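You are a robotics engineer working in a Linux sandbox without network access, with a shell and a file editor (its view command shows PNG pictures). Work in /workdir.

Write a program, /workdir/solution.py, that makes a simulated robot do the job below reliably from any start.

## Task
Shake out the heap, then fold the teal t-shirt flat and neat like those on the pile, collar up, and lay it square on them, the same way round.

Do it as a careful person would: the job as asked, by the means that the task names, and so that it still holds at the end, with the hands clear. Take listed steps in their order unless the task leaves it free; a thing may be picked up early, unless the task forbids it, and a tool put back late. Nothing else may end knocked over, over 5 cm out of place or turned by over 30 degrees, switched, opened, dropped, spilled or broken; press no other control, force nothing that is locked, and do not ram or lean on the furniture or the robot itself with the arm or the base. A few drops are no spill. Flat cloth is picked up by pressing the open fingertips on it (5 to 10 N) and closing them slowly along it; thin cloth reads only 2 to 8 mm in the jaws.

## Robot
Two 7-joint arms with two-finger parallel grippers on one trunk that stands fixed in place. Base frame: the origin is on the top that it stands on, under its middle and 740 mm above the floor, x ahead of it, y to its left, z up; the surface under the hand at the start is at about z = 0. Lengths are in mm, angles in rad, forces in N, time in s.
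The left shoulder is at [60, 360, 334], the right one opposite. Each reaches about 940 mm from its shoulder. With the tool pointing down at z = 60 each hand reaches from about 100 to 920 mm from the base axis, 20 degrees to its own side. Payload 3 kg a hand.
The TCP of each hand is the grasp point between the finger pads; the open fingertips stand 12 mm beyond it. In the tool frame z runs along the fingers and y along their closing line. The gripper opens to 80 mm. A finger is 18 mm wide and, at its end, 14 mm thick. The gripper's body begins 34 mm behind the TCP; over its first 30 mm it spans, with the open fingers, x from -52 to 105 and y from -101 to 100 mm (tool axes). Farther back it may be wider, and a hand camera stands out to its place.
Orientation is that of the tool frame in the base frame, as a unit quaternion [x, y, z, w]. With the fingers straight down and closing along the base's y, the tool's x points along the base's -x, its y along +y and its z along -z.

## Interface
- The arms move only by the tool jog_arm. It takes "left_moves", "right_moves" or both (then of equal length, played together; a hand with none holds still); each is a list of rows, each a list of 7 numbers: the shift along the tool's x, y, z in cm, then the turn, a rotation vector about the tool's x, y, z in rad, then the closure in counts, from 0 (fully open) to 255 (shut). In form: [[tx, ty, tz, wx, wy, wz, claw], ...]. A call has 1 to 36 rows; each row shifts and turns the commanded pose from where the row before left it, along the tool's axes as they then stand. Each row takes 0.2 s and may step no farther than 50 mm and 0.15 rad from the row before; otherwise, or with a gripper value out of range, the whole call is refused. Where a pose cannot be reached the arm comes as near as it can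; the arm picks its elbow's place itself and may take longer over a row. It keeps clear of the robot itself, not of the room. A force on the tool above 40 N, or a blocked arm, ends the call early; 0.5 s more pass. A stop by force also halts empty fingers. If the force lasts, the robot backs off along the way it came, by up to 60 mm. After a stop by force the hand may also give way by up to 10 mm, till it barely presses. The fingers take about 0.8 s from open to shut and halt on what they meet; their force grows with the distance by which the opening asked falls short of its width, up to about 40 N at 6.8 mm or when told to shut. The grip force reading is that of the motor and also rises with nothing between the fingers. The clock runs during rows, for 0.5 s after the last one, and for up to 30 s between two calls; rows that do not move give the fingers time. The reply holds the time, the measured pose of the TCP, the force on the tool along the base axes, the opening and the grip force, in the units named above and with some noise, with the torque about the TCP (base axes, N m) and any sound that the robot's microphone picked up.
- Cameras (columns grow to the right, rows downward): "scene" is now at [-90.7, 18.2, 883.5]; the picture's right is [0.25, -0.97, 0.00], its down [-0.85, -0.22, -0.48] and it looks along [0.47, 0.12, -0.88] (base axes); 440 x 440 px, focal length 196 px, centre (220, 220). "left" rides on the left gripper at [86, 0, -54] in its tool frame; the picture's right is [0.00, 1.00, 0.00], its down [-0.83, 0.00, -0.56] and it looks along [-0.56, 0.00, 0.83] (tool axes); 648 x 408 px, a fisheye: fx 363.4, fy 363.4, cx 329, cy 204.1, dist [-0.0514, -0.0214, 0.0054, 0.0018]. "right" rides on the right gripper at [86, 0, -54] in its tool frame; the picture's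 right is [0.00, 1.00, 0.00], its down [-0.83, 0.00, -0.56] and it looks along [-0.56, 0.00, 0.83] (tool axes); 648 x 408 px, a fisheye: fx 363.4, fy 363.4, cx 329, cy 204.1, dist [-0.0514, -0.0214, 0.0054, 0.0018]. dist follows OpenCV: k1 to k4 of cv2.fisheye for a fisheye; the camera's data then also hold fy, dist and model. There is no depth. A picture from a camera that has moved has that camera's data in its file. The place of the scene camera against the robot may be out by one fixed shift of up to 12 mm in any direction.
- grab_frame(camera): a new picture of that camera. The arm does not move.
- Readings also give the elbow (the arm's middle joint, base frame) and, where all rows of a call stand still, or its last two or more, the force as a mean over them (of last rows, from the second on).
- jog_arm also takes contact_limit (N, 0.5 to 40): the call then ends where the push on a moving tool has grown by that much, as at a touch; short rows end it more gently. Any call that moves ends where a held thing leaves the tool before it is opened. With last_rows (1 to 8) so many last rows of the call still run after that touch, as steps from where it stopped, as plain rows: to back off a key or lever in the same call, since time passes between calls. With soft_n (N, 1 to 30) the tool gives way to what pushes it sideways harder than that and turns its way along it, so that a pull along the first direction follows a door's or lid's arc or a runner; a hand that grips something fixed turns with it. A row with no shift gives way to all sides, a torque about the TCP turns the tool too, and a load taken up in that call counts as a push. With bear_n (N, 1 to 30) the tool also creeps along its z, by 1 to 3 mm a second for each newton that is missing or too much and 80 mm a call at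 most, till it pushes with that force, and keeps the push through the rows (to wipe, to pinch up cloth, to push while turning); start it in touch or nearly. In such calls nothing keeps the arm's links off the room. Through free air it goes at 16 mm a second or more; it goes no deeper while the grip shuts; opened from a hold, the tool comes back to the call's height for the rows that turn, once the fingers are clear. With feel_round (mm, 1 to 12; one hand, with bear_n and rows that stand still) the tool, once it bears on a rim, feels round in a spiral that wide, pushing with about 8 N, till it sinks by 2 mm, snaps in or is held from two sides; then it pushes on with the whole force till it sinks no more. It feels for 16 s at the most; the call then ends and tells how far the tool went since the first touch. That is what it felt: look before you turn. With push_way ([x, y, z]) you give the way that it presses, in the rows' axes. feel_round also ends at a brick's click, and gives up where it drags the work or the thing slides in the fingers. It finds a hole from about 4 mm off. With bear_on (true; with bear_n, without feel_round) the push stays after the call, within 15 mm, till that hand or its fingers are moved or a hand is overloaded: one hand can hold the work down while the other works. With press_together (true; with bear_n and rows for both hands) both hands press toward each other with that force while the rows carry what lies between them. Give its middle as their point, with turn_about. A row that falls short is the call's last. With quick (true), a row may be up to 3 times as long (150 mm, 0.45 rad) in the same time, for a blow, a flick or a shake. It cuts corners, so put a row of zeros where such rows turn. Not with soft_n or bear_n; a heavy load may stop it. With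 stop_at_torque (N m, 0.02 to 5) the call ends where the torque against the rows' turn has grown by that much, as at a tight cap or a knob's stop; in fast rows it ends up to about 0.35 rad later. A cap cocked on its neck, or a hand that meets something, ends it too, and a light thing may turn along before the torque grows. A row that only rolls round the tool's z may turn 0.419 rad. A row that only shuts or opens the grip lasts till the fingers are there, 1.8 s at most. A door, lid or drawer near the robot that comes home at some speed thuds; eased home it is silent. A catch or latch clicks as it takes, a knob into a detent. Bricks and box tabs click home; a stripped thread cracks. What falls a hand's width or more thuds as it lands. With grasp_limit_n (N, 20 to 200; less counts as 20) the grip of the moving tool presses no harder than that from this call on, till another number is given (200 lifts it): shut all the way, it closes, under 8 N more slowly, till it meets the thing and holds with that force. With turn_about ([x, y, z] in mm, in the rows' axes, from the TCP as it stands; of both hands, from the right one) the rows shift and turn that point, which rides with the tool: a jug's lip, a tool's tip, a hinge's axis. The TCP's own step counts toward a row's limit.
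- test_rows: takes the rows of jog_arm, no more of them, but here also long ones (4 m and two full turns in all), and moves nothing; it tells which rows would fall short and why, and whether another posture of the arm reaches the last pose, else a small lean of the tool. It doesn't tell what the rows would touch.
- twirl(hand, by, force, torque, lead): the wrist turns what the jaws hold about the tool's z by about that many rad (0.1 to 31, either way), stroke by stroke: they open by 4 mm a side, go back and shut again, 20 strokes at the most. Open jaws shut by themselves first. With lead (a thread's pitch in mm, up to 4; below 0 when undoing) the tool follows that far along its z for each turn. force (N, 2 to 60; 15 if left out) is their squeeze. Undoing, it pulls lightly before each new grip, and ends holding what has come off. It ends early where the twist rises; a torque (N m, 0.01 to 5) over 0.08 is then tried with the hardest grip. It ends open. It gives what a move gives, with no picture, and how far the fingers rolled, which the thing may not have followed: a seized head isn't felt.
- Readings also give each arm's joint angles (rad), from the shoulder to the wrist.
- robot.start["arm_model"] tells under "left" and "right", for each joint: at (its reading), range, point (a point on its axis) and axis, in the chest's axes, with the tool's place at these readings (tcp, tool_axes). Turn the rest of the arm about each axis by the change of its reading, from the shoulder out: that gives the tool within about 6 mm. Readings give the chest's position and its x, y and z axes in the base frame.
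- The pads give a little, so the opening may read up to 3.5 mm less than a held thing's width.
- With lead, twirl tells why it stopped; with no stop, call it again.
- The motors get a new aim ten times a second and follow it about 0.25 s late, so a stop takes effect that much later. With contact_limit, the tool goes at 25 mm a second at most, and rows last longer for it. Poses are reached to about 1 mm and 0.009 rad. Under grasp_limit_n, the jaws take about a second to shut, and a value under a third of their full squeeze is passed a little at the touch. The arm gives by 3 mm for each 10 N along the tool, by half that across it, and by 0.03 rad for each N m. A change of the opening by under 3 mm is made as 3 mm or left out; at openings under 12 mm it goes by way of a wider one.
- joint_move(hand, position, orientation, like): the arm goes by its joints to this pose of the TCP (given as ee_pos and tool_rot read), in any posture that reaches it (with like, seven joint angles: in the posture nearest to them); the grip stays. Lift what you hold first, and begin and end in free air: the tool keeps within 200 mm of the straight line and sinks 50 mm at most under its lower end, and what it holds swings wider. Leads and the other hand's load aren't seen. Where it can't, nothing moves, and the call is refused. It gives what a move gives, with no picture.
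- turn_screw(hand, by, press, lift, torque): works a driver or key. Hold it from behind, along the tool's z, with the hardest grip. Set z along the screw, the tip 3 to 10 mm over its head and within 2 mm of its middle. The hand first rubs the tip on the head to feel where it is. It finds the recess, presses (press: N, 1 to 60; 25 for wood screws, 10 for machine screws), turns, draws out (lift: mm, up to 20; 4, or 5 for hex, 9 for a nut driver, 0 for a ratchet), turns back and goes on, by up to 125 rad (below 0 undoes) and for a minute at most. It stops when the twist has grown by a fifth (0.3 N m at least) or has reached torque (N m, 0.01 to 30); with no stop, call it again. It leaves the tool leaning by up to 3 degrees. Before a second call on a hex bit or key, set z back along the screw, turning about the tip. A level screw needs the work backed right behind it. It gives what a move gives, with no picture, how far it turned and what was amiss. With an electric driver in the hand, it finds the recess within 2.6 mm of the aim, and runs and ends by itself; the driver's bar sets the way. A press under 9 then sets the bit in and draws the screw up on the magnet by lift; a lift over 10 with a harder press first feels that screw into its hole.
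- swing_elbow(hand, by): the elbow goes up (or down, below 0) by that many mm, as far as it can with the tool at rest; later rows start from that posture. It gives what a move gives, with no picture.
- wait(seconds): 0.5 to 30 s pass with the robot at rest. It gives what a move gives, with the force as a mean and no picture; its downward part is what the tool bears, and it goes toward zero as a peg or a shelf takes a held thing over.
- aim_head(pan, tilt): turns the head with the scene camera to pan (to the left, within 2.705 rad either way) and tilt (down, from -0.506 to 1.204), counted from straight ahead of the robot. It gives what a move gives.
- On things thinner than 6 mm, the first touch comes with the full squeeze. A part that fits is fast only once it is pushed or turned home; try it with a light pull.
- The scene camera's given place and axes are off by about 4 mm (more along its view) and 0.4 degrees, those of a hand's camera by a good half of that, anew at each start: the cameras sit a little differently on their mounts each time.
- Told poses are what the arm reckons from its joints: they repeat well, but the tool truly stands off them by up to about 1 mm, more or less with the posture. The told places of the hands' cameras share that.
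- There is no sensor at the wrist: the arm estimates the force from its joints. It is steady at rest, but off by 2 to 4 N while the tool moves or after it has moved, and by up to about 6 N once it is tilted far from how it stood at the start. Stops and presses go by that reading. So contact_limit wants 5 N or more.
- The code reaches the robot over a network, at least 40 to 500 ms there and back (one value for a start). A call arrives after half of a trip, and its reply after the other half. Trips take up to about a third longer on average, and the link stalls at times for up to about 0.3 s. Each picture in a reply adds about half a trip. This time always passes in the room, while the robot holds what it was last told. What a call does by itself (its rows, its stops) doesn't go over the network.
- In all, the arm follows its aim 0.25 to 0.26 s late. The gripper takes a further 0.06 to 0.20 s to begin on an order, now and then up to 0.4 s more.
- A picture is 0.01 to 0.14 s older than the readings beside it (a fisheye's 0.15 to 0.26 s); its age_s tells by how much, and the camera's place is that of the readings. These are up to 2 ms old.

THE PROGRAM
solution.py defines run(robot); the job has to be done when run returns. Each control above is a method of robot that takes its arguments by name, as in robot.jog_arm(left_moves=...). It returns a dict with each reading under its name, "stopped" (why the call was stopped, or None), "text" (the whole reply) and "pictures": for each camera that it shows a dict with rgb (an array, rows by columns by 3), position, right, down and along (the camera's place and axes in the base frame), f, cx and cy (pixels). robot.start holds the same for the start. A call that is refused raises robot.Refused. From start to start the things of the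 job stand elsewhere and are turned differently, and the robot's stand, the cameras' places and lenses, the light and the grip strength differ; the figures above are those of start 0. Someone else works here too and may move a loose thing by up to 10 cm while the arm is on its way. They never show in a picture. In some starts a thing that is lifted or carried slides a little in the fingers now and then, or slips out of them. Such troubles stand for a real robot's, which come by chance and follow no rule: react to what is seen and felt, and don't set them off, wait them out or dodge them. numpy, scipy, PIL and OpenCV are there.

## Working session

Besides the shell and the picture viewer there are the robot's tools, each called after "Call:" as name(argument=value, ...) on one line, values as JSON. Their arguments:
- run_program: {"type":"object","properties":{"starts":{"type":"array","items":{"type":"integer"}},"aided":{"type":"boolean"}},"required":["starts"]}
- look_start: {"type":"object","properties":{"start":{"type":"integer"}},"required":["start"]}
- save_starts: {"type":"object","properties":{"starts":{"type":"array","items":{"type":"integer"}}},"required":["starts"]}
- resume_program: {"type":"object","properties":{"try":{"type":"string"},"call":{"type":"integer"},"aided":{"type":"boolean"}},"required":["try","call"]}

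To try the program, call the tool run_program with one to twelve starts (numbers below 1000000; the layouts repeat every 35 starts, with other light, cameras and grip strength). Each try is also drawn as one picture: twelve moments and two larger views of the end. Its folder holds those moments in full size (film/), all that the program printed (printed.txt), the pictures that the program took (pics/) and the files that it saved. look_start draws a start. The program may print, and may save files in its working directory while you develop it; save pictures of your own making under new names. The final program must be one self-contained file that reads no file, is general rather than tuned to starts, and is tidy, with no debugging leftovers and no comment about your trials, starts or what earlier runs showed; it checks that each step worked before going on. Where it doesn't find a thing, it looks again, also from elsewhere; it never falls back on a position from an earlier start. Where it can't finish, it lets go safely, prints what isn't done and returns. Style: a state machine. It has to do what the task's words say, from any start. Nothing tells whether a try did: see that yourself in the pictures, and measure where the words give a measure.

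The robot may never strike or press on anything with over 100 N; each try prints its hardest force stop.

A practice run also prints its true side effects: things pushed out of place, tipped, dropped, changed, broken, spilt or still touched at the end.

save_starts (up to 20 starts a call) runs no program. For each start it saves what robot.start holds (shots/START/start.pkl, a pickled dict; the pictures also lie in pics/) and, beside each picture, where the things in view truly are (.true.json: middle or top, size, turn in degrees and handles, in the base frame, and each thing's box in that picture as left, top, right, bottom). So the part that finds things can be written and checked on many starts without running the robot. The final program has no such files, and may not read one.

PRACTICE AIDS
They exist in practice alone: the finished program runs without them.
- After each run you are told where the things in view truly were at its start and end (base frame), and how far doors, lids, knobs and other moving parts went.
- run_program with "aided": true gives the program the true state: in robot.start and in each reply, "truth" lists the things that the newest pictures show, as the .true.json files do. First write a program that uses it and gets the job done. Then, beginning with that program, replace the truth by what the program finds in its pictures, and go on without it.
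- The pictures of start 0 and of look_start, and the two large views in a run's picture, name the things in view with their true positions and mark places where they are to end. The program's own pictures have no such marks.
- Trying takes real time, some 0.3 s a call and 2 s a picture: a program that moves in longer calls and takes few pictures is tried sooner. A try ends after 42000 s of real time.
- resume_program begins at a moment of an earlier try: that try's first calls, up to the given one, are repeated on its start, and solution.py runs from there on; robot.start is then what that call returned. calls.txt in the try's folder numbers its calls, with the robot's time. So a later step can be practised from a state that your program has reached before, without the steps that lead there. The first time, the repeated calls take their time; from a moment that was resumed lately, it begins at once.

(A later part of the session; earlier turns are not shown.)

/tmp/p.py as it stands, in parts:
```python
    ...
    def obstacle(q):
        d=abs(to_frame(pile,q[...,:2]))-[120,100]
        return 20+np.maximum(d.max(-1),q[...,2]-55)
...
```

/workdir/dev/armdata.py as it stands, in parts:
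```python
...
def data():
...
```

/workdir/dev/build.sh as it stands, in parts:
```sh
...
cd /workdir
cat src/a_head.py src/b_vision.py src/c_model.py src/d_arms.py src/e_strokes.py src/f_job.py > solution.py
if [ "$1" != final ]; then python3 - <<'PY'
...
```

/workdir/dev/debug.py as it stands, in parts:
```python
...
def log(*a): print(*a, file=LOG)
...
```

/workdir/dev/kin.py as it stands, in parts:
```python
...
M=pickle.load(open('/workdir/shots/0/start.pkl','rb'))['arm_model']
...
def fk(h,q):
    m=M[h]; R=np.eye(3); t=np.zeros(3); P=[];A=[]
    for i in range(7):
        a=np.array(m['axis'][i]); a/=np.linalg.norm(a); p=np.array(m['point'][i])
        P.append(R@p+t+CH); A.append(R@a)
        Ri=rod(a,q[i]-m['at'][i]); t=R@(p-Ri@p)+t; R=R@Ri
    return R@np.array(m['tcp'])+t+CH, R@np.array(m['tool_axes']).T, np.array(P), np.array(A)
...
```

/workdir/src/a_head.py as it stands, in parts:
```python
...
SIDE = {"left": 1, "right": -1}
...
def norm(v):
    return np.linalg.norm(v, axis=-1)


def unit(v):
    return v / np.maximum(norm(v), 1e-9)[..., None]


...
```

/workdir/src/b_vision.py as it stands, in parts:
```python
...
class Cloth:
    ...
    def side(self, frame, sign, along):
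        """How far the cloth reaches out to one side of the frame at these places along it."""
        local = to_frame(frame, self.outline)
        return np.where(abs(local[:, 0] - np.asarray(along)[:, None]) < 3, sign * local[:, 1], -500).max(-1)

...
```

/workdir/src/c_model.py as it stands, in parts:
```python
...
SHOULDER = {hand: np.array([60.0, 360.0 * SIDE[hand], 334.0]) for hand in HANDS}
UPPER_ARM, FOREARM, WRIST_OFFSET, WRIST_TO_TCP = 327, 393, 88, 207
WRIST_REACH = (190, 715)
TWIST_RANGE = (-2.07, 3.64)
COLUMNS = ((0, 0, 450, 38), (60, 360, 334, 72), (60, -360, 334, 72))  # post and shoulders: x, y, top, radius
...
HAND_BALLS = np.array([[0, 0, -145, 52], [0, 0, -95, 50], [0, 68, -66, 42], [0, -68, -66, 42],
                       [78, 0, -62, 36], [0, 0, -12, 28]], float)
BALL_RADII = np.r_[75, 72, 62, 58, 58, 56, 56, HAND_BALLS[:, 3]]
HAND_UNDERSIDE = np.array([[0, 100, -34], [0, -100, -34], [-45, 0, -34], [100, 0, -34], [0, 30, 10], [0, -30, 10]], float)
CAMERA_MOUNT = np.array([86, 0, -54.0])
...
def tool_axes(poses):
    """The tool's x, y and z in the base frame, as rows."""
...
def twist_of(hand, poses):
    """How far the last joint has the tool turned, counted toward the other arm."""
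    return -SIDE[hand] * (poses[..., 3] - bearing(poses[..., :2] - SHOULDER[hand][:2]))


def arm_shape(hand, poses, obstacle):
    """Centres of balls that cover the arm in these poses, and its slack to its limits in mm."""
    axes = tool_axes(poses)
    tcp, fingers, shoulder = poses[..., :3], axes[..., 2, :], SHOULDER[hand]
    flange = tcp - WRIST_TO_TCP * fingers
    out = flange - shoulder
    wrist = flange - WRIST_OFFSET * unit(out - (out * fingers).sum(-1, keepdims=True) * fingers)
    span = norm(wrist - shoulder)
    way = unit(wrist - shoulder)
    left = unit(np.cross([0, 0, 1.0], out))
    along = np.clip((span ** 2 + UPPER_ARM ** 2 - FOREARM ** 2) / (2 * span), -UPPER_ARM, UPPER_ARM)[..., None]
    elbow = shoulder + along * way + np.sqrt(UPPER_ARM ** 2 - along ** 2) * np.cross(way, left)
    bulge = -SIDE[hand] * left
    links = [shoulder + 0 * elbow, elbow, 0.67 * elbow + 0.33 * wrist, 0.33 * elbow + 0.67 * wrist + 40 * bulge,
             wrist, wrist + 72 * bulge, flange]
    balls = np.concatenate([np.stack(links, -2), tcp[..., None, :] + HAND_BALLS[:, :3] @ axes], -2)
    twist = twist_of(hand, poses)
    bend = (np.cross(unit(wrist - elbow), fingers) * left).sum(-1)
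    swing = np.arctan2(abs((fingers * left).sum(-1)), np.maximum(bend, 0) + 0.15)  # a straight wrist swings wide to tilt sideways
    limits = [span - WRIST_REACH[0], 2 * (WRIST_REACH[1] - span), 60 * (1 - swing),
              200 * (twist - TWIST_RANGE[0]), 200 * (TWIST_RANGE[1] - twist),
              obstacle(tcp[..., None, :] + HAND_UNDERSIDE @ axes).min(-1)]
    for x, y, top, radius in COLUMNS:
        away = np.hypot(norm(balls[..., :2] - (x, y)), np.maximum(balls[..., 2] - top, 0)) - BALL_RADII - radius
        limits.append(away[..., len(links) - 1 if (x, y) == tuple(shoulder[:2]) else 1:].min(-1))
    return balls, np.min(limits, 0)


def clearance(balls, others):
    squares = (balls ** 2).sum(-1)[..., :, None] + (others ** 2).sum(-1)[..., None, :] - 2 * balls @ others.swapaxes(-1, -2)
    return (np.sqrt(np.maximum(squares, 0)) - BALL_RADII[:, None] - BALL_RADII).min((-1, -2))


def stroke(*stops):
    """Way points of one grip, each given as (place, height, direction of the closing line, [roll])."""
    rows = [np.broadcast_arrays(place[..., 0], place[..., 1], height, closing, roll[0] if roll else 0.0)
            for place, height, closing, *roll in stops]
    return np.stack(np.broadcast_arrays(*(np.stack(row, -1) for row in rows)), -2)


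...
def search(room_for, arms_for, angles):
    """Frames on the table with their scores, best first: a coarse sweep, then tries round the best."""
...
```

```bash
cd /workdir && grep -h "TROUBLE" runs/012_*/log.txt | cut -c1-140 | sort | uniq -c; grep -n -B6 "TROUBLE.*force" runs/012_*/log.txt | cut -c1-290 | head -40; echo; sed -n '/STATE fold_side call 56/,/STATE check_packet/p' runs/012_start4/log.txt | grep jog | cut -c1-250
```

```text
      3 TROUBLE a hand fell short of its way
      1 TROUBLE stopped in row 15 (right hand): the held thing left the tool; the commanded pose is now the measured one
      2 TROUBLE stopped in row 2 (right hand): the force on the tool passed its limit at 51 N (the readings are from after the stop); the commanded 
      2 TROUBLE stopped in row 3 (left hand): the arm was blocked (arm near the other arm); the commanded pose is now the measured one
      1 TROUBLE stopped in row 3 (left hand): the held thing left the tool; the commanded pose is now the measured one
      1 TROUBLE stopped in row 3 (right hand): the arm was blocked; the commanded pose is now the measured one
      1 TROUBLE stopped in row 5 (right hand): the force on the tool passed its limit at 54 N (the readings are from after the stop); the commanded 
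      1 TROUBLE stopped in row 5 (right hand): the force on the tool passed its limit at 61 N (the readings are from after the stop); the commanded 
      1 TROUBLE the left hand has no cloth
runs/012_start10/log.txt-175-STATE turn_over call 116 t 350.5 real 3374
runs/012_start10/log.txt-176-   search [ 598.96 -169.44    2.82] 19.2 cpu 5.6
runs/012_start10/log.txt-177-   hold [23.08] {'left': array([229.45, 125.89,  16.  ,  -0.24,   0.2 ,   0.  ]), 'right': array([ 158.03, -136.89,   16.  ,    1.33,    0.4 ,   -0.  ])}
runs/012_start10/log.txt-178-   117 jog 12 real 6 t 361.2  ('l', [227, 127, 109], 80.1, [0, -1, 0], 'q', [0.8, -0.2, 0.2, 3.0, 0.3, 0.5, 0.4]) ('r', [160, -137, 110], 80.1, [-1, 1, 1], 'q', [0.8, -0.2, 0.4, 2.9, 0.0, 0.8, -0.2]) 
runs/012_start10/log.txt-179-   118 jog 3 real 4 t 362.4  ('l', [232, 126, 25], 36.0, [-1, 0, 1], 'q', [0.8, 0.2, 0.2, 2.9, 0.5, 0.2, 0.3]) ('r', [160, -135, 24], 36.0, [-1, 0, -1], 'q', [0.8, 0.2, 0.3, 2.9, -0.4, 0.5, 0.1]) 
runs/012_start10/log.txt-180-   119 jog 5 real 22 t 364.4 stopped in row 5 (right hand): the force on the tool passed its limit at 61 N (the readings are from after the stop); the commanded pose is now the measured one ('l', [231, 125, 21], 36.0, [0, -1, 1], 'q', [0.8, 0.2, 0.2, 2.9, 0.5, 
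runs/012_start10/log.txt:181:TROUBLE stopped in row 5 (right hand): the force on the tool passed its limit at 61 N (the readings are from after the stop); the commanded pose is now the measured one
--
runs/012_start9/log.txt-75-   44 jog 15 real 3 t 139.7  ('l', [338, 58, 110], 79.5, [2, 1, 2], 'q', [0.4, 0.1, 0.4, 2.7, -0.1, 0.4, -0.9]) ('r', [284, -288, 111], 79.9, [0, 1, 1], 'q', [0.2, -0.2, 0.1, 3.0, 0.3, 0.8, 0.2]) 
runs/012_start9/log.txt-76-   45 jog 3 real 17 t 142.2  ('l', [336, 57, 25], 36.1, [0, 0, 2], 'q', [0.6, 0.4, 0.2, 2.6, -0.4, 0.2, -0.6]) ('r', [286, -289, 25], 35.7, [-2, 1, 0], 'q', [0.2, 0.2, 0.1, 2.9, 0.4, 0.4, 0.1]) 
runs/012_start9/log.txt-77-   46 jog 5 real 19 t 143.8  ('l', [336, 57, 20], 36.1, [1, -1, 2], 'q', [0.6, 0.4, 0.2, 2.6, -0.4, 0.1, -0.6]) ('r', [283, -288, 16], 35.8, [1, 1, 17], 'q', [0.2, 0.2, 0.1, 2.9, 0.4, 0.4, 0.0]) 
runs/012_start9/log.txt-78-   47 jog 5 real 19 t 145.4  ('l', [336, 57, 15], 36.1, [0, 0, 2], 'q', [0.6, 0.4, 0.1, 2.6, -0.4, 0.1, -0.6]) ('r', [283, -288, 17], 35.7, [0, 2, 6], 'q', [0.2, 0.2, 0.1, 2.9, 0.4, 0.4, 0.1]) 
runs/012_start9/log.txt-79-   48 jog 5 real 22 t 147.1  ('l', [336, 56, 14], 36.1, [0, 0, 5], 'q', [0.6, 0.4, 0.1, 2.6, -0.4, 0.1, -0.6]) ('r', [283, -288, 18], 35.7, [-1, 1, 2], 'q', [0.2, 0.2, 0.1, 2.9, 0.4, 0.4, 0.0]) 
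runs/012_start9/log.txt-80-   49 jog 5 real 16 t 148.2 stopped in row 2 (right hand): the force on the tool passed its limit at 51 N (the readings are from after the stop); the commanded pose is now the measured one ('l', [337, 56, 14], 23.7, [1, 0, 2], 'q', [0.6, 0.4, 0.1, 2.6, -0.4, 0.1,
runs/012_start9/log.txt:81:TROUBLE stopped in row 2 (right hand): the force on the tool passed its limit at 51 N (the readings are from after the stop); the commanded pose is now the measured one
--
runs/012_start9/log.txt-96-   pile [450.3  285.51  -0.16] frame [ 410.38 -335.72    1.37] creases {} None
runs/012_start9/log.txt-97-STATE fold_side call 55 t 159.6 real 1653
runs/012_start9/log.txt-98-   hold [25.89] {'left': array([336.12,  60.85,  16.  ,  -1.77,   0.  ,  -0.  ]), 'right': array([ 279.74, -286.89,   16.  ,   -0.2 ,    0.4 ,   -0.  ])}
runs/012_start9/log.txt-99-   56 jog 15 real 3 t 164.6  ('l', [336, 62, 109], 79.7, [0, 0, 1], 'q', [0.3, 0.1, 0.5, 2.7, -0.1, 0.4, -0.9]) ('r', [278, -288, 111], 79.7, [0, 0, 0], 'q', [-0.2, -0.3, 0.5, 3.0, 0.4, 0.8, 0.1]) 
runs/012_start9/log.txt-100-   57 jog 3 real 6 t 166.5  ('l', [336, 60, 26], 36.0, [0, 1, 1], 'q', [0.5, 0.4, 0.3, 2.6, -0.5, 0.2, -0.6]) ('r', [283, -288, 24], 36.5, [-2, 0, 1], 'q', [-0.2, 0.2, 0.4, 2.9, 0.2, 0.4, 0.2]) 
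runs/012_start9/log.txt-101-   58 jog 5 real 25 t 168.8 stopped in row 5 (right hand): the force on the tool passed its limit at 54 N (the readings are from after the stop); the commanded pose is now the measured one ('l', [336, 59, 20], 36.0, [0, 1, 0], 'q', [0.5, 0.4, 0.2, 2.6, -0.5, 0.2
runs/012_start9/log.txt:102:TROUBLE stopped in row 5 (right hand): the force on the tool passed its limit at 54 N (the readings are from after the stop); the commanded pose is now the measured one
--
runs/012_start9/log.txt-118-STATE fold_side call 64 t 179.1 real 1717
runs/012_start9/log.txt-119-   hold [25.9] {'left': array([335.25,  59.82,  16.  ,  -1.76,   0.  ,  -0.  ]), 'right': array([ 280.72, -287.86,   16.  ,   -0.19,    0.4 ,   -0.  ])}
runs/012_start9/log.txt-120-   65 jog 15 real 3 t 183.3  ('l', [332, 61, 107], 79.9, [2, 0, 1], 'q', [0.3, 0.1, 0.5, 2.7, -0.1, 0.4, -0.8]) ('r', [279, -289, 112], 79.7, [0, 1, 0], 'q', [-0.2, -0.3, 0.5, 3.0, 0.4, 0.8, 0.1]) 
runs/012_start9/log.txt-121-   66 jog 3 real 6 t 185.8  ('l', [335, 60, 25], 36.0, [1, 0, 1], 'q', [0.5, 0.4, 0.2, 2.6, -0.5, 0.2, -0.6]) ('r', [284, -289, 24], 36.3, [1, 0, 0], 'q', [-0.2, 0.2, 0.4, 2.9, 0.2, 0.4, 0.2]) 
runs/012_start9/log.txt-122-   67 jog 5 real 15 t 187.5  ('l', [336, 60, 17], 36.0, [0, 0, 3], 'q', [0.5, 0.4, 0.2, 2.6, -0.5, 0.2, -0.5]) ('r', [282, -289, 17], 36.3, [2, -1, 3], 'q', [-0.2, 0.2, 0.4, 2.9, 0.1, 0.4, 0.2]) 
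runs/012_start9/log.txt-123-   68 jog 5 real 13 t 188.5 stopped in row 2 (right hand): the force on the tool passed its limit at 51 N (the readings are from after the stop); the commanded pose is now the measured one ('l', [335, 60, 16], 36.0, [1, 1, 2], 'q', [0.5, 0.4, 0.2, 2.6, -0.5, 0.2
runs/012_start9/log.txt:124:TROUBLE stopped in row 2 (right hand): the force on the tool passed its limit at 51 N (the readings are from after the stop); the commanded pose is now the measured one

   57 jog 26 real 4 t 184.0  ('l', [354, -399, 111], 79.9, [0, 0, 1], 'q', [1.0, 1.0, 0.4, 1.2, -0.5, 0.6, 0.3]) ('r', [651, -337, 110], 79.6, [-2, 1, -1], 'q', [-0.1, 0.5, 0.2, 2.1, -0.1, 0.6, -0.3]) 
   58 jog 3 real 21 t 186.5  ('l', [350, -399, 24], 35.8, [0, 0, -1], 'q', [1.0, 1.2, 0.3, 1.2, -0.5, 0.5, 0.3]) ('r', [651, -337, 26], 36.4, [-1, 2, -1], 'q', [-0.1, 0.6, 0.1, 2.0, -0.2, 0.5, -0.3]) 
   59 jog 5 real 24 t 188.2  ('l', [352, -403, 17], 35.8, [0, 2, 4], 'q', [1.0, 1.2, 0.3, 1.1, -0.5, 0.5, 0.3]) ('r', [651, -337, 15], 36.4, [-1, 2, 6], 'q', [-0.1, 0.7, 0.1, 2.0, -0.2, 0.5, -0.3]) 
   60 jog 5 real 24 t 189.8  ('l', [352, -404, 17], 36.0, [0, 3, 7], 'q', [1.0, 1.2, 0.3, 1.1, -0.5, 0.5, 0.3]) ('r', [651, -337, 14], 36.4, [-2, 2, 8], 'q', [-0.1, 0.7, 0.1, 2.0, -0.2, 0.5, -0.3]) 
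   61 jog 5 real 147 t 197.3  ('l', [353, -404, 17], 4.3, [1, 1, 7], 'q', [1.0, 1.2, 0.3, 1.1, -0.5, 0.5, 0.3]) ('r', [652, -337, 15], 3.1, [-2, 1, 7], 'q', [-0.1, 0.7, 0.1, 2.0, -0.2, 0.5, -0.3]) 
   62 jog 8 real 41 t 199.6  ('l', [327, -344, 21], 2.7, [1, 1, 2], 'q', [1.0, 1.0, 0.3, 1.5, -0.6, 0.3, 0.4]) ('r', [573, -166, 29], 3.1, [-2, 0, 2], 'q', [0.2, 0.6, 0.2, 2.2, -0.2, 0.4, 0.1]) 
   63 jog 1 real 23 t 200.8  ('l', [327, -344, 21], 27.5, [1, 1, 1], 'q', [1.0, 1.0, 0.3, 1.5, -0.6, 0.3, 0.4]) ('r', [573, -167, 29], 28.1, [-2, 0, 0], 'q', [0.2, 0.6, 0.2, 2.2, -0.2, 0.4, 0.1]) 
   64 jog 3 real 18 t 202.3  ('l', [320, -330, 110], 27.7, [2, -1, -1], 'q', [0.9, 0.8, 0.3, 1.7, -0.5, 0.4, 0.4]) ('r', [567, -151, 110], 28.1, [0, 1, -2], 'q', [0.2, 0.4, 0.2, 2.2, -0.1, 0.6, 0.1]) 
   65 jog 33 real 6 t 210.3  ('l', [340, 540, 380], 79.9, [0, 2, 1], 'q', [-0.4, -0.7, -0.1, 2.6, -0.1, 1.3, -0.2]) ('r', [542, -235, 514], 79.9, [-1, 2, -1], 'q', [0.1, 0.1, 0.2, 1.4, 0.1, 2.1, 0.3]) 
   67 jog 24 real 4 t 216.4  ('l', [256, -234, 110], 79.9, [1, 1, 0], 'q', [0.9, 0.5, 0.3, 2.1, -0.6, 0.2, 0.6]) ('r', [325, -349, 110], 79.9, [0, 1, 0], 'q', [0.5, -0.2, -0.6, 3.0, 0.1, 0.6, -2.6]) 
   68 jog 3 real 22 t 218.9  ('l', [254, -230, 32], 41.9, [1, 1, 0], 'q', [1.1, 0.7, 0.1, 2.1, -0.8, 0.1, 0.7]) ('r', [327, -350, 33], 41.9, [-2, 1, 0], 'q', [0.7, 0.2, -0.6, 2.9, 0.9, 0.5, -3.1]) 
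   69 jog 5 real 22 t 220.6  ('l', [256, -234, 21], 41.8, [0, 1, 3], 'q', [1.1, 0.7, 0.1, 2.0, -0.8, 0.1, 0.7]) ('r', [324, -348, 22], 41.9, [-2, 0, 1], 'q', [0.7, 0.3, -0.5, 2.8, 1.0, 0.5, -3.2]) 
   70 jog 5 real 24 t 222.2  ('l', [256, -234, 20], 41.9, [0, 2, 6], 'q', [1.1, 0.7, 0.1, 2.0, -0.8, 0.1, 0.7]) ('r', [324, -346, 18], 41.9, [0, -1, 6], 'q', [0.6, 0.3, -0.5, 2.8, 1.0, 0.5, -3.2]) 
   71 jog 5 real 39 t 224.5  ('l', [257, -236, 20], 2.7, [4, 0, 8], 'q', [1.1, 0.7, 0.1, 2.0, -0.8, 0.0, 0.7]) ('r', [324, -346, 18], 2.9, [0, 2, 9], 'q', [0.6, 0.3, -0.5, 2.8, 1.0, 0.5, -3.2]) 
   72 jog 16 real 67 t 228.5  ('l', [611, -90, 39], 2.5, [0, 1, 2], 'q', [0.2, 0.9, 0.5, 1.7, -0.5, 0.3, -0.3]) ('r', [638, -223, 39], 2.9, [-2, 2, 0], 'q', [0.6, 0.8, -0.4, 1.8, 0.7, 1.0, -2.7]) 
   73 jog 1 real 20 t 229.8  ('l', [610, -90, 39], 27.5, [0, 1, 1], 'q', [0.2, 0.9, 0.5, 1.7, -0.5, 0.3, -0.3]) ('r', [638, -222, 39], 27.7, [-2, 2, -1], 'q', [0.6, 0.8, -0.4, 1.8, 0.7, 1.0, -2.7]) 
   74 jog 3 real 18 t 231.1  ('l', [627, -86, 110], 27.5, [0, 0, -1], 'q', [0.1, 0.8, 0.6, 1.7, -0.4, 0.4, -0.4]) ('r', [656, -216, 110], 27.7, [-2, 2, -3], 'q', [0.6, 0.7, -0.5, 1.8, 0.7, 1.1, -2.6]) 
```

```bash
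cd /workdir && python3 - <<'E'
import re,ast,glob,numpy as np
rows=[]
for f in glob.glob('runs/012_*/log.txt'):
    L=open(f).read().split('\n'); st=''
    i=0
    while i<len(L):
        l=L[i]
        if l.startswith('STATE'): st=l.split()[1]
        if re.match(r'\s+\d+ jog 5 ',l) and re.match(r'\s+\d+ jog [3-6] ',L[i-1]) and st!='shake':
            grp=[L[i-1]]
            while re.match(r'\s+\d+ jog 5 ',L[i]):
                grp.append(L[i]); i+=1
                if max(float(w) for w in re.findall(r"\], ([\d.]+), \[",grp[-1]))<12: break
            for h,sy in (('l',360),('r',-360)):
                d=[re.search(r"\('%s', (\[[^]]*\]), ([\d.]+), (\[[^]]*\])"%h,g) for g in grp]
                if all(d) and len(d)>2:
                    P=np.array([ast.literal_eval(m.group(1)) for m in d]); F=[ast.literal_eval(m.group(3))[2] for m in d]
                    rows.append((int(np.hypot(P[0,0]-60,P[0,1]-sy)),st,P[:,2].tolist(),F,d[-1].group(2),'STOP' if 'passed' in grp[-1] else ''))
        i+=1
rows.sort()
for r in rows[:28]: print(r)
import collections
D=collections.defaultdict(list)
for r in rows:
    if not r[5]: D[r[1],min(r[0]//200,3)].append((r[2][-2],r[2][-1],len(r[2])-2,float(r[4])))
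for k in sorted(D): a=np.array(D[k]); print(k,len(a),'z',np.percentile(a[:,0],[0,50,100]),'calls',a[:,2].mean().round(1),'w',np.percentile(a[:,3],[0,50,100]))
E
```

```text
(234, 'fold_side', [24, 17, 18], [0, 3, 1], '36.1', 'STOP')
(236, 'fold_side', [25, 16, 17, 18, 16], [0, 17, 6, 2, 15], '22.7', 'STOP')
(245, 'turn_over', [23, 17, 17, 17], [-1, 5, 11, 6], '4.9', '')
(249, 'turn_over', [25, 16, 17], [-1, 6, 7], '4.5', '')
(251, 'turn_over', [24, 18, 18, 18], [1, 7, 8, 7], '2.5', '')
(255, 'turn_over', [25, 21, 18, 17], [2, 2, 6, 8], '2.5', '')
(258, 'turn_over', [25, 19, 18, 18], [2, 3, 7, 5], '2.2', '')
(261, 'turn_over', [24, 18, 18, 18], [-2, 7, 6, 4], '4.9', '')
(263, 'turn_over', [24, 16, 16, 17], [0, 3, 8, 3], '4.5', '')
(267, 'fold_half', [33, 22, 18, 18], [0, 1, 6, 9], '2.9', '')
(267, 'pick_up', [25, 19, 18, 17], [1, 2, 6, 8], '5.5', '')
(271, 'pick_up', [25, 19, 17, 17], [1, 1, 6, 8], '5.5', '')
(273, 'pick_up', [25, 20, 16, 17], [2, 1, 8, 7], '3.4', '')
(279, 'pick_up', [24, 18, 17, 17], [2, 0, 6, 13], '4.5', '')
(286, 'pick_up', [25, 20, 19], [0, 5, 7], '3.5', '')
(288, 'turn_over', [24, 21, 18, 18], [2, 4, 7, 7], '3.6', '')
(288, 'turn_over', [25, 18, 18, 18], [0, 4, 6, 8], '3.6', '')
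(288, 'turn_over', [26, 21, 18, 18], [1, 2, 6, 8], '4.5', '')
(289, 'turn_over', [25, 20, 19, 19], [1, 2, 6, 7], '4.2', '')
(296, 'fold_side', [25, 18, 18, 18], [1, 4, 7, 7], '4.7', '')
(300, 'turn_over', [24, 20, 16, 17], [2, 1, 5, 5], '4.2', '')
(301, 'turn_over', [25, 19, 18], [1, 6, 7], '4.2', '')
(303, 'turn_over', [24, 20, 16, 16], [2, 1, 8, 7], '3.2', '')
(305, 'fold_half', [33, 22, 20, 20, 20], [0, 1, 7, 7, 7], '4.9', '')
(306, 'pick_up', [25, 18, 17, 17], [0, 4, 6, 7], '3.8', '')
(307, 'pick_up', [25, 19, 18, 18], [0, 3, 6, 7], '4.1', '')
(310, 'pick_up', [26, 21, 18, 17, 17], [1, 2, 5, 6, 7], '4.3', '')
(314, 'fold_half', [33, 27, 22, 19, 16], [1, 1, 2, 4, 7], '6.1', '')
('carry', 1) 1 z [21. 21. 21.] calls 3.0 w [7.7 7.7 7.7]
('carry', 2) 6 z [21.  22.5 26. ] calls 3.0 w [ 4.1  7.2 13.8]
('carry', 3) 1 z [21. 21. 21.] calls 3.0 w [7.6 7.6 7.6]
('fold_half', 1) 11 z [17. 18. 21.] calls 2.9 w [2.2 5.3 7.9]
('fold_half', 3) 1 z [20. 20. 20.] calls 2.0 w [2.7 2.7 2.7]
('fold_side', 1) 4 z [16.  17.5 18. ] calls 2.0 w [2.5  3.85 4.7 ]
('fold_side', 2) 24 z [14. 16. 22.] calls 2.0 w [1.8 3.9 7.2]
('fold_side', 3) 4 z [15.  15.5 17. ] calls 2.2 w [3.6 3.9 4.3]
('pick_up', 1) 14 z [15. 17. 20.] calls 1.9 w [3.4  4.55 8.4 ]
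('pick_up', 2) 12 z [14. 18. 19.] calls 1.6 w [2.9 5.1 6.5]
('pick_up', 3) 7 z [16. 17. 19.] calls 1.3 w [4.7 5.8 7.2]
('spread', 1) 3 z [15. 16. 16.] calls 2.3 w [4.5 4.8 5.1]
('spread', 2) 30 z [14. 17. 21.] calls 2.4 w [1.4 4.4 7.3]
('tuck', 2) 1 z [17. 17. 17.] calls 2.0 w [2.2 2.2 2.2]
('tuck', 3) 4 z [14. 15. 17.] calls 2.5 w [3.  3.9 4.2]
('turn_over', 1) 15 z [16. 18. 19.] calls 1.9 w [2.2 4.2 4.9]
('turn_over', 2) 24 z [14. 15. 18.] calls 1.8 w [2.1  3.15 4.9 ]
('turn_over', 3) 15 z [14. 16. 20.] calls 1.7 w [2.3 3.6 4.5]
```

```bash
cd /workdir && python3 - <<'E'
p='src/c_model.py'; s=open(p).read()
old=s[s.index('def arm_shape'):s.index('def stroke(')]
new='''def arm_shape(hand, poses, obstacle):
    """Balls (x, y, z, radius) that cover the arm in these poses, and its slack to its limits in mm."""
    axes = tool_axes(poses)
    tcp, fingers, shoulder = poses[..., :3], axes[..., 2, :], SHOULDER[hand]
    flange = tcp - WRIST_TO_TCP * fingers
    out = flange - shoulder
    wrist = flange - WRIST_OFFSET * unit(out - (out * fingers).sum(-1, keepdims=True) * fingers)
    span = norm(wrist - shoulder)
    way = unit(wrist - shoulder)
    left = unit(np.cross([0, 0, 1.0], out))
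    along = np.clip((span ** 2 + UPPER_ARM ** 2 - FOREARM ** 2) / (2 * span), -UPPER_ARM, UPPER_ARM)[..., None]
    elbow = shoulder + along * way + np.sqrt(UPPER_ARM ** 2 - along ** 2) * np.cross(way, left)
    bulge = -SIDE[hand] * left
    links = [shoulder + 0 * elbow, elbow, 0.67 * elbow + 0.33 * wrist, 0.33 * elbow + 0.67 * wrist + 40 * bulge,
             wrist, wrist + 72 * bulge, flange]
    centres = np.concatenate([np.stack(links, -2), tcp[..., None, :] + HAND_BALLS[:, :3] @ axes], -2)
    # A nearly straight wrist swings wide to tilt the hand sideways.
    bend = (np.cross(unit(wrist - elbow), fingers) * left).sum(-1)
    swing = np.arctan2(abs((fingers * left).sum(-1)), np.maximum(bend, 0) + 0.15)
    radii = BALL_RADII + swing[..., None] * BALL_SWING
    twist = twist_of(hand, poses)
    limits = [span - WRIST_REACH[0], 2 * (WRIST_REACH[1] - span), 100 * (1.15 - swing),
              norm(tcp[..., :2] - shoulder[:2]) + np.maximum(tcp[..., 2] - 25, 0) - NEAREST_PRESS,
              200 * (twist - TWIST_RANGE[0]), 200 * (TWIST_RANGE[1] - twist),
              obstacle(tcp[..., None, :] + HAND_UNDERSIDE @ axes).min(-1)]
    for x, y, top, radius in COLUMNS:
        away = np.hypot(norm(centres[..., :2] - (x, y)), np.maximum(centres[..., 2] - top, 0)) - radii - radius
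        limits.append(away[..., len(links) - 1 if (x, y) == tuple(shoulder[:2]) else 1:].min(-1))
    return np.concatenate([centres, radii[..., None]], -1), np.min(limits, 0)


def clearance(balls, others):
    here, there = balls[..., :3], others[..., :3]
    squares = (here ** 2).sum(-1)[..., :, None] + (there ** 2).sum(-1)[..., None, :] - 2 * here @ there.swapaxes(-1, -2)
    return (np.sqrt(np.maximum(squares, 0)) - balls[..., :, None, 3] - others[..., None, :, 3]).min((-1, -2))


'''
s=s.replace(old,new)
s=s.replace('''HAND_UNDERSIDE =''','''BALL_SWING = np.r_[0, 0, 20, 45, 45, 45, 0, np.zeros(len(HAND_BALLS))]
HAND_UNDERSIDE =''')
s=s.replace('''WRIST_REACH = (190, 715)
''','''WRIST_REACH = (170, 715)
NEAREST_PRESS = 250  # nearer to its shoulder than this, an arm is too stiff to press gently
''')
open(p,'w').write(s)
E
python3 - <<'E'
import sys; sys.path.insert(0,'/workdir/dev')
from armdata import *
np.set_printoptions(precision=2,suppress=True,linewidth=200)
out=[]
for f in sorted(glob.glob('/workdir/runs/012_*/log.txt')):
    L=open(f).read().split('\n'); st=''
    for i,l in enumerate(L):
        if l.startswith('STATE'): st=l.split()[1]
        if st in('fold_half','fold_side','turn_over','carry') and ('hold' in l or 'chose' in l) and l.count('array')==2:
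            P={h:np.array(eval(a)) for h,a in re.findall(r"'(\w+)': array\((\[.*?\])\)",l)}
            S={h:arm_shape(h,P[h],lambda p:p[...,2]*2+40) for h in P}
            j=next((j for j in range(i,len(L)) if L[j].startswith('STATE')),len(L))
            bad=[x[:60] for x in L[i:j] if 'TROUBLE' in x]
            out.append((round(float(min(clearance(S['left'][0],S['right'][0]),S['left'][1],S['right'][1]))),round(float(clearance(S['left'][0],S['right'][0]))),f.split('/')[-2],st,P['left'][[0,1,3,4]],P['right'][[0,1,3,4]],bad))
out.sort(key=lambda r:r[0])
for r in out[:26]: print(*r)
E
```

```text
-18 195 012_start9 fold_side [336.12  60.85  -1.77   0.  ] [ 279.74 -286.89   -0.2     0.4 ] ['TROUBLE stopped in row 5 (right hand): the force on the tool']
-18 194 012_start9 fold_side [335.25  59.82  -1.76   0.  ] [ 280.72 -287.86   -0.19    0.4 ] ['TROUBLE stopped in row 2 (right hand): the force on the tool']
-15 192 012_start9 fold_side [337.08  57.66  -1.77   0.  ] [ 283.73 -287.88   -0.2     0.4 ] ['TROUBLE stopped in row 2 (right hand): the force on the tool']
-8 71 012_start10 turn_over [228.45 125.89  -0.24   0.2 ] [ 155.03 -136.9     1.33    0.4 ] []
-6 70 012_start10 turn_over [229.45 125.89  -0.24   0.2 ] [ 158.03 -136.89    1.33    0.4 ] ['TROUBLE stopped in row 5 (right hand): the force on the tool']
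-4 66 012_start10 turn_over [237.23 119.75  -0.25   0.2 ] [ 168.16 -139.12    1.32    0.4 ] []
-2 57 012_start12 turn_over [234.51 114.25  -0.3    0.2 ] [ 164.79 -135.      1.27    0.4 ] []
3 106 012_start12 turn_over [236.77 134.31   0.5    0.2 ] [ 148.61 -122.81    1.29    0.2 ] []
4 68 012_start12 turn_over [237.2  134.42  -0.26   0.2 ] [ 160.3  -126.49    1.31    0.4 ] []
8 62 012_start10 turn_over [230.86 128.08  -0.17   0.2 ] [ 173.58 -128.32    1.4     0.4 ] []
11 49 012_start0 carry [411.51   3.88  -1.85   0.  ] [ 367.6  -149.83    1.29   -0.35] []
11 105 012_start10 turn_over [243.4  123.14  -1.83   0.  ] [ 174.52 -125.78    1.31    0.2 ] []
14 40 012_start12 fold_half [222.67  91.53  -2.02   0.  ] [159.37 -33.14   0.72  -0.17] []
15 39 012_start4 fold_half [ 255.44 -233.41   -1.19   -0.35] [ 324.8  -347.8     2.35   -0.35] []
16 61 012_start0 fold_half [219.8   60.82  -2.28  -0.35] [200.55 -89.03   1.26   0.  ] []
19 61 012_start15 fold_half [253.98 162.44  -1.75   0.  ] [209.94  24.23   1.39  -0.17] ['TROUBLE a hand fell short of its way']
21 59 012_start15 fold_half [254.62 157.92  -1.75   0.  ] [211.86  21.83   1.39  -0.17] ['TROUBLE a hand fell short of its way']
21 61 012_start15 fold_half [255.35 159.46  -1.76   0.  ] [210.6   21.43   1.38  -0.17] ['TROUBLE a hand fell short of its way']
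21 101 012_start9 turn_over [588.01  34.53  -1.86   0.  ] [ 508.01 -242.64   -0.29   -0.35] []
23 56 012_start12 fold_side [ 143.14 -113.05   -0.37    0.4 ] [ 403.78 -253.02    2.77   -0.35] []
27 71 012_start16 fold_half [240.53  97.92  -1.62   0.  ] [232.53 -40.22   1.53  -0.35] []
30 30 012_start4 carry [ 439.95 -146.35   -1.24   -0.17] [ 486.19 -282.78    1.9    -0.35] []
32 51 012_start16 carry [426.12  97.94  -1.63   0.  ] [417.57 -59.35   1.52  -0.35] []
41 41 012_start12 fold_side [239.06 125.9   -0.37   0.2 ] [518.21 114.07   2.78  -0.17] []
41 41 012_start4 fold_side [ 244.95 -162.61   -1.9     0.2 ] [483.79  33.25   2.03  -0.17] []
42 47 012_start0 fold_side [ 192.26 -163.69   -0.29    0.2 ] [ 433.99 -297.8    -0.29    0.2 ] []
```

```bash
cd /workdir && python3 - <<'E'
import sys; sys.path.insert(0,'/workdir/dev')
from armdata import *
np.set_printoptions(precision=2,suppress=True,linewidth=200)
R=[]
for h,p,q,st,f in data():
    x,Rm,P,A=fk(h,q)
    X,Y=Rm[:,0],Rm[:,1]; lean=np.arcsin(X[2]); pose=np.r_[x,np.arctan2(-X[1],-X[0]),lean,np.arcsin(-Y[2]/np.cos(lean))]
    b,_=arm_shape(h,pose,lambda p:p[...,2]); b=b[:,:3]
    fing=Rm[:,2]; left=unit(np.cross([0,0,1.],b[6]-SHOULDER[h])); fore=unit(b[4]-b[1])
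    n=np.cross(A[4],A[5]); t=np.linalg.solve(np.c_[A[4],-A[5],n],P[5]-P[4]); W=P[4]+t[0]*A[4]; E=P[3]+A[3]*((W-P[3])@A[3])
    R.append([np.cross(fore,fing)@left,fing@left*SIDE[h],norm(b[4]-SHOULDER[h]),(E-b[1])@left*SIDE[h],(W-b[4])@left*SIDE[h],q[2],q[3],q[4],q[5]])
R=np.array(R); print(np.round(M['left']['range'],2))
print('bend lat n | elbow side(5,50,95) wrist side  q4 q5 q6')
for a,b in ((-1,0.05),(0.05,0.12),(0.12,0.2),(0.2,0.3),(0.3,0.5),(0.5,1)):
    for c,d in ((-0.5,-0.2),(-0.2,-0.06),(-0.06,0.06),(0.06,0.2),(0.2,0.5)):
        m=(R[:,0]>a)&(R[:,0]<=b)&(R[:,1]>=c)&(R[:,1]<d)
        if m.sum()>2: print((a,b),(c,d),m.sum(),np.percentile(R[m,3],[5,50,95]).round(),np.percentile(R[m,4],[5,50,95]).round(),R[m,6].mean().round(1),np.percentile(R[m,7],[5,50,95]),R[m,8].min())
for h,P in (('left',[257,85,24,-1.54,-.17,0]),('right',[247,-61,24,1.6,-.17,0]),('left',[254,162,24,-1.75,0,0]),('right',[210,24,24,1.39,-.17,0]),('left',[240,98,24,-1.62,0,0]),('right',[232,-40,24,1.53,-.35,0]),('left',[222,91,24,-2.02,0,0]),('right',[159,-33,24,.72,-.17,0])):
    pose=np.array(P,float); b,s=arm_shape(h,pose,lambda p:p[...,2]+50); b=b[:,:3]; fing=tool_axes(pose)[2]; left=unit(np.cross([0,0,1.],b[6]-SHOULDER[h]))
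    print(h,P,'bend %.2f lat %.2f span %.0f'%(np.cross(unit(b[4]-b[1]),fing)@left,fing@left*SIDE[h],norm(b[4]-SHOULDER[h])))
E
```

```text
[[-2.86  2.86]
 [-1.73  1.73]
 [-2.86  2.86]
 [ 0.1   3.04]
 [-2.86  2.86]
 [-0.58  3.12]
 [-3.65  2.08]]
bend lat n | elbow side(5,50,95) wrist side  q4 q5 q6
(-1, 0.05) (-0.5, -0.2) 9 [-194.   -5.   -3.] [-73. -68. -65.] 2.6 [1.6 2.1 2.1] 0.1
(-1, 0.05) (-0.2, -0.06) 15 [-221.  -34.   54.] [-85. -79. -25.] 2.8 [0.38 1.8  2.1 ] -0.3
(-1, 0.05) (-0.06, 0.06) 6 [13. 52. 52.] [-79. -76.  21.] 2.7 [-0.3  1.2  1.2] -0.4
(-1, 0.05) (0.06, 0.2) 5 [-41. -41. -38.] [20. 20. 21.] 2.9 [-0.3 -0.3 -0.3] -0.3
(-1, 0.05) (0.2, 0.5) 4 [109. 127. 127.] [71. 74. 74.] 2.4 [-1.8 -1.8 -1.8] 0.4
(0.05, 0.12) (-0.5, -0.2) 12 [-4. 32. 54.] [-68. -64. -43.] 2.5 [0.66 1.2  1.5 ] -0.1
(0.05, 0.12) (-0.2, -0.06) 6 [-47.  21.  28.] [-75. -50. -26.] 2.8 [0.4 0.8 1.4] -0.1
(0.05, 0.12) (-0.06, 0.06) 23 [-20.   1.  26.] [-56.   0.  39.] 2.8 [-0.57  0.    0.89] -0.1
(0.12, 0.2) (-0.5, -0.2) 8 [-123. -114.  -11.] [-69. -67. -63.] 2.5 [1.4 1.5 1.5] 0.2
(0.12, 0.2) (-0.2, -0.06) 11 [-23.  48. 140.] [-67. -24.  78.] 2.8 [-1.4  0.4  1.2] 0.0
(0.12, 0.2) (-0.06, 0.06) 108 [-109.   25.   75.] [-74.  38.  68.] 2.8 [-1.17 -0.6   1.36] -0.0
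(0.2, 0.3) (-0.2, -0.06) 7 [-16.  -2.   2.] [-47. -36. -32.] 2.9 [0.53 0.6  0.8 ] 0.1
(0.2, 0.3) (-0.06, 0.06) 151 [-15.  11.  46.] [-19.  19.  49.] 2.8 [-0.8 -0.3  0.3] -0.0
(0.2, 0.3) (0.2, 0.5) 23 [ 13.  78. 137.] [59. 63. 67.] 2.8 [-1.49 -1.3  -1.2 ] 0.3
(0.3, 0.5) (-0.5, -0.2) 31 [-150.  -52.  120.] [-61. -55.  12.] 2.6 [-0.2  1.   1.4] 0.2
(0.3, 0.5) (-0.2, -0.06) 82 [-62.   2.  68.] [-52. -18.  25.] 2.7 [-0.4  0.3  0.9] 0.1
(0.3, 0.5) (-0.06, 0.06) 493 [-42.  22.  95.] [-23.  13.  44.] 2.6 [-0.7 -0.2  0.4] 0.1
(0.3, 0.5) (0.06, 0.2) 26 [-131.   20.  108.] [-41.  36.  60.] 2.5 [-1.1 -0.6  0.7] 0.1
(0.3, 0.5) (0.2, 0.5) 28 [-164.   49.   80.] [-45.  53.  63.] 2.9 [-1.26 -1.    0.8 ] 0.3
(0.5, 1) (-0.5, -0.2) 69 [-85.   5. 137.] [-49. -22.  28.] 1.9 [-0.5   0.4   0.92] 0.4
(0.5, 1) (-0.2, -0.06) 105 [-55.  -1.  94.] [-36. -12.  24.] 2.4 [-0.4  0.2  0.6] 0.4
(0.5, 1) (-0.06, 0.06) 456 [-39.  19.  98.] [-16.   6.  36.] 2.1 [-0.62 -0.1   0.3 ] 0.4
(0.5, 1) (0.06, 0.2) 104 [-69.  32.  95.] [-10.  23.  41.] 2.3 [-0.7  -0.4   0.17] 0.4
(0.5, 1) (0.2, 0.5) 29 [-225.  -22.   74.] [-44.  27.  42.] 2.7 [-0.8  -0.5   0.84] 0.5
left [257, 85, 24, -1.54, -0.17, 0] bend -0.03 lat -0.10 span 252
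right [247, -61, 24, 1.6, -0.17, 0] bend 0.00 lat -0.10 span 265
left [254, 162, 24, -1.75, 0, 0] bend 0.09 lat 0.00 span 215
right [210, 24, 24, 1.39, -0.17, 0] bend 0.08 lat -0.04 span 315
left [240, 98, 24, -1.62, 0, 0] bend 0.17 lat 0.00 span 252
right [232, -40, 24, 1.53, -0.35, 0] bend -0.27 lat -0.18 span 258
left [222, 91, 24, -2.02, 0, 0] bend 0.17 lat 0.00 span 248
right [159, -33, 24, 0.72, -0.17, 0] bend -0.02 lat 0.10 span 254
```

```bash
cd /workdir && python3 - <<'E'
p='src/c_model.py'; s=open(p).read()
s=s.replace('''    # A nearly straight wrist swings wide to tilt the hand sideways.
''','''    # A nearly straight wrist swings wide, the more so with the hand tilted sideways.
''')
s=s.replace("swing = np.arctan2(abs((fingers * left).sum(-1)), np.maximum(bend, 0) + 0.15)","swing = np.arctan2(abs((fingers * left).sum(-1)) + 0.1, bend + 0.08)")
s=s.replace("radii = BALL_RADII + swing[..., None] * BALL_SWING","radii = BALL_RADII + np.clip(swing - 0.3, 0, 1)[..., None] * BALL_SWING")
s=s.replace("100 * (1.15 - swing)","35 * (2 - swing)")
s=s.replace("WRIST_REACH = (170, 715)","WRIST_REACH = (190, 715)")
open(p,'w').write(s)
E
cat > /tmp/chk.py <<'E'
import sys; sys.path.insert(0,'/workdir/dev')
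from armdata import *
np.set_printoptions(precision=2,suppress=True,linewidth=200)
out=[]
for f in sorted(glob.glob('/workdir/runs/%s_*/log.txt'%sys.argv[1])):
    L=open(f).read().split('\n'); st=''
    for i,l in enumerate(L):
        if l.startswith('STATE'): st=l.split()[1]
        if st in('fold_half','fold_side','turn_over','carry') and ('hold' in l or 'chose' in l) and l.count('array')==2:
            P={h:np.array(eval(a)) for h,a in re.findall(r"'(\w+)': array\((\[.*?\])\)",l)}
            S={h:arm_shape(h,P[h],lambda p:p[...,2]*2+40) for h in P}
            j=next((j for j in range(i,len(L)) if L[j].startswith('STATE')),len(L))
            bad=[x[8:40] for x in L[i:j] if 'TROUBLE' in x]
            out.append((round(float(min(clearance(S['left'][0],S['right'][0]),S['left'][1],S['right'][1]))),round(float(clearance(S['left'][0],S['right'][0]))),f.split('/')[-2][4:],st,P['left'][[0,1,3,4]],P['right'][[0,1,3,4]],bad))
out.sort(key=lambda r:r[0])
for r in out[:30]: print(*r)
E
python3 /tmp/chk.py 012
```

```text
-18 197 start9 fold_side [336.12  60.85  -1.77   0.  ] [ 279.74 -286.89   -0.2     0.4 ] ['stopped in row 5 (right hand): t']
-18 196 start9 fold_side [335.25  59.82  -1.76   0.  ] [ 280.72 -287.86   -0.19    0.4 ] ['stopped in row 2 (right hand): t']
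-15 194 start9 fold_side [337.08  57.66  -1.77   0.  ] [ 283.73 -287.88   -0.2     0.4 ] ['stopped in row 2 (right hand): t']
-8 71 start10 turn_over [228.45 125.89  -0.24   0.2 ] [ 155.03 -136.9     1.33    0.4 ] []
-6 70 start10 turn_over [229.45 125.89  -0.24   0.2 ] [ 158.03 -136.89    1.33    0.4 ] ['stopped in row 5 (right hand): t']
-5 40 start12 fold_half [222.67  91.53  -2.02   0.  ] [159.37 -33.14   0.72  -0.17] []
-5 71 start16 fold_half [240.53  97.92  -1.62   0.  ] [232.53 -40.22   1.53  -0.35] []
-4 66 start10 turn_over [237.23 119.75  -0.25   0.2 ] [ 168.16 -139.12    1.32    0.4 ] []
-2 57 start12 turn_over [234.51 114.25  -0.3    0.2 ] [ 164.79 -135.      1.27    0.4 ] []
3 105 start12 turn_over [236.77 134.31   0.5    0.2 ] [ 148.61 -122.81    1.29    0.2 ] []
4 70 start12 turn_over [237.2  134.42  -0.26   0.2 ] [ 160.3  -126.49    1.31    0.4 ] []
8 62 start10 turn_over [230.86 128.08  -0.17   0.2 ] [ 173.58 -128.32    1.4     0.4 ] []
8 61 start15 fold_half [253.98 162.44  -1.75   0.  ] [209.94  24.23   1.39  -0.17] ['a hand fell short of its way']
9 59 start15 fold_half [254.62 157.92  -1.75   0.  ] [211.86  21.83   1.39  -0.17] ['a hand fell short of its way']
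9 61 start15 fold_half [255.35 159.46  -1.76   0.  ] [210.6   21.43   1.38  -0.17] ['a hand fell short of its way']
10 50 start0 carry [411.51   3.88  -1.85   0.  ] [ 367.6  -149.83    1.29   -0.35] []
11 105 start10 turn_over [243.4  123.14  -1.83   0.  ] [ 174.52 -125.78    1.31    0.2 ] []
15 44 start4 fold_half [ 255.44 -233.41   -1.19   -0.35] [ 324.8  -347.8     2.35   -0.35] []
19 98 start9 turn_over [588.01  34.53  -1.86   0.  ] [ 508.01 -242.64   -0.29   -0.35] []
23 70 start3 fold_half [242.37  68.81  -1.58  -0.17] [246.37 -83.23   1.57  -0.17] []
24 66 start14 fold_half [257.69  85.05  -1.54  -0.17] [247.52 -61.57   1.6   -0.17] ['stopped in row 3 (left hand): th']
24 66 start14 fold_half [257.62  88.15  -1.55  -0.17] [247.58 -58.32   1.6   -0.17] ['stopped in row 3 (right hand): t']
24 66 start14 fold_half [258.61  88.22  -1.55  -0.17] [248.53 -58.23   1.59  -0.17] ['stopped in row 3 (left hand): th']
27 61 start0 fold_half [219.8   60.82  -2.28  -0.35] [200.55 -89.03   1.26   0.  ] []
30 62 start12 fold_side [ 143.14 -113.05   -0.37    0.4 ] [ 403.78 -253.02    2.77   -0.35] []
31 51 start16 carry [426.12  97.94  -1.63   0.  ] [417.57 -59.35   1.52  -0.35] []
31 81 start17 fold_half [279.58 118.71  -1.87   0.  ] [248.11 -43.58   1.27  -0.17] []
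33 100 start4 turn_over [603.56 -45.89  -1.66   0.  ] [ 582.03 -332.      0.7    -0.35] []
36 59 start3 carry [456.42  63.01  -1.56  -0.17] [458.43 -91.9    1.58  -0.35] ['stopped in row 3 (left hand): th']
36 36 start4 carry [ 439.95 -146.35   -1.24   -0.17] [ 486.19 -282.78    1.9    -0.35] []
```

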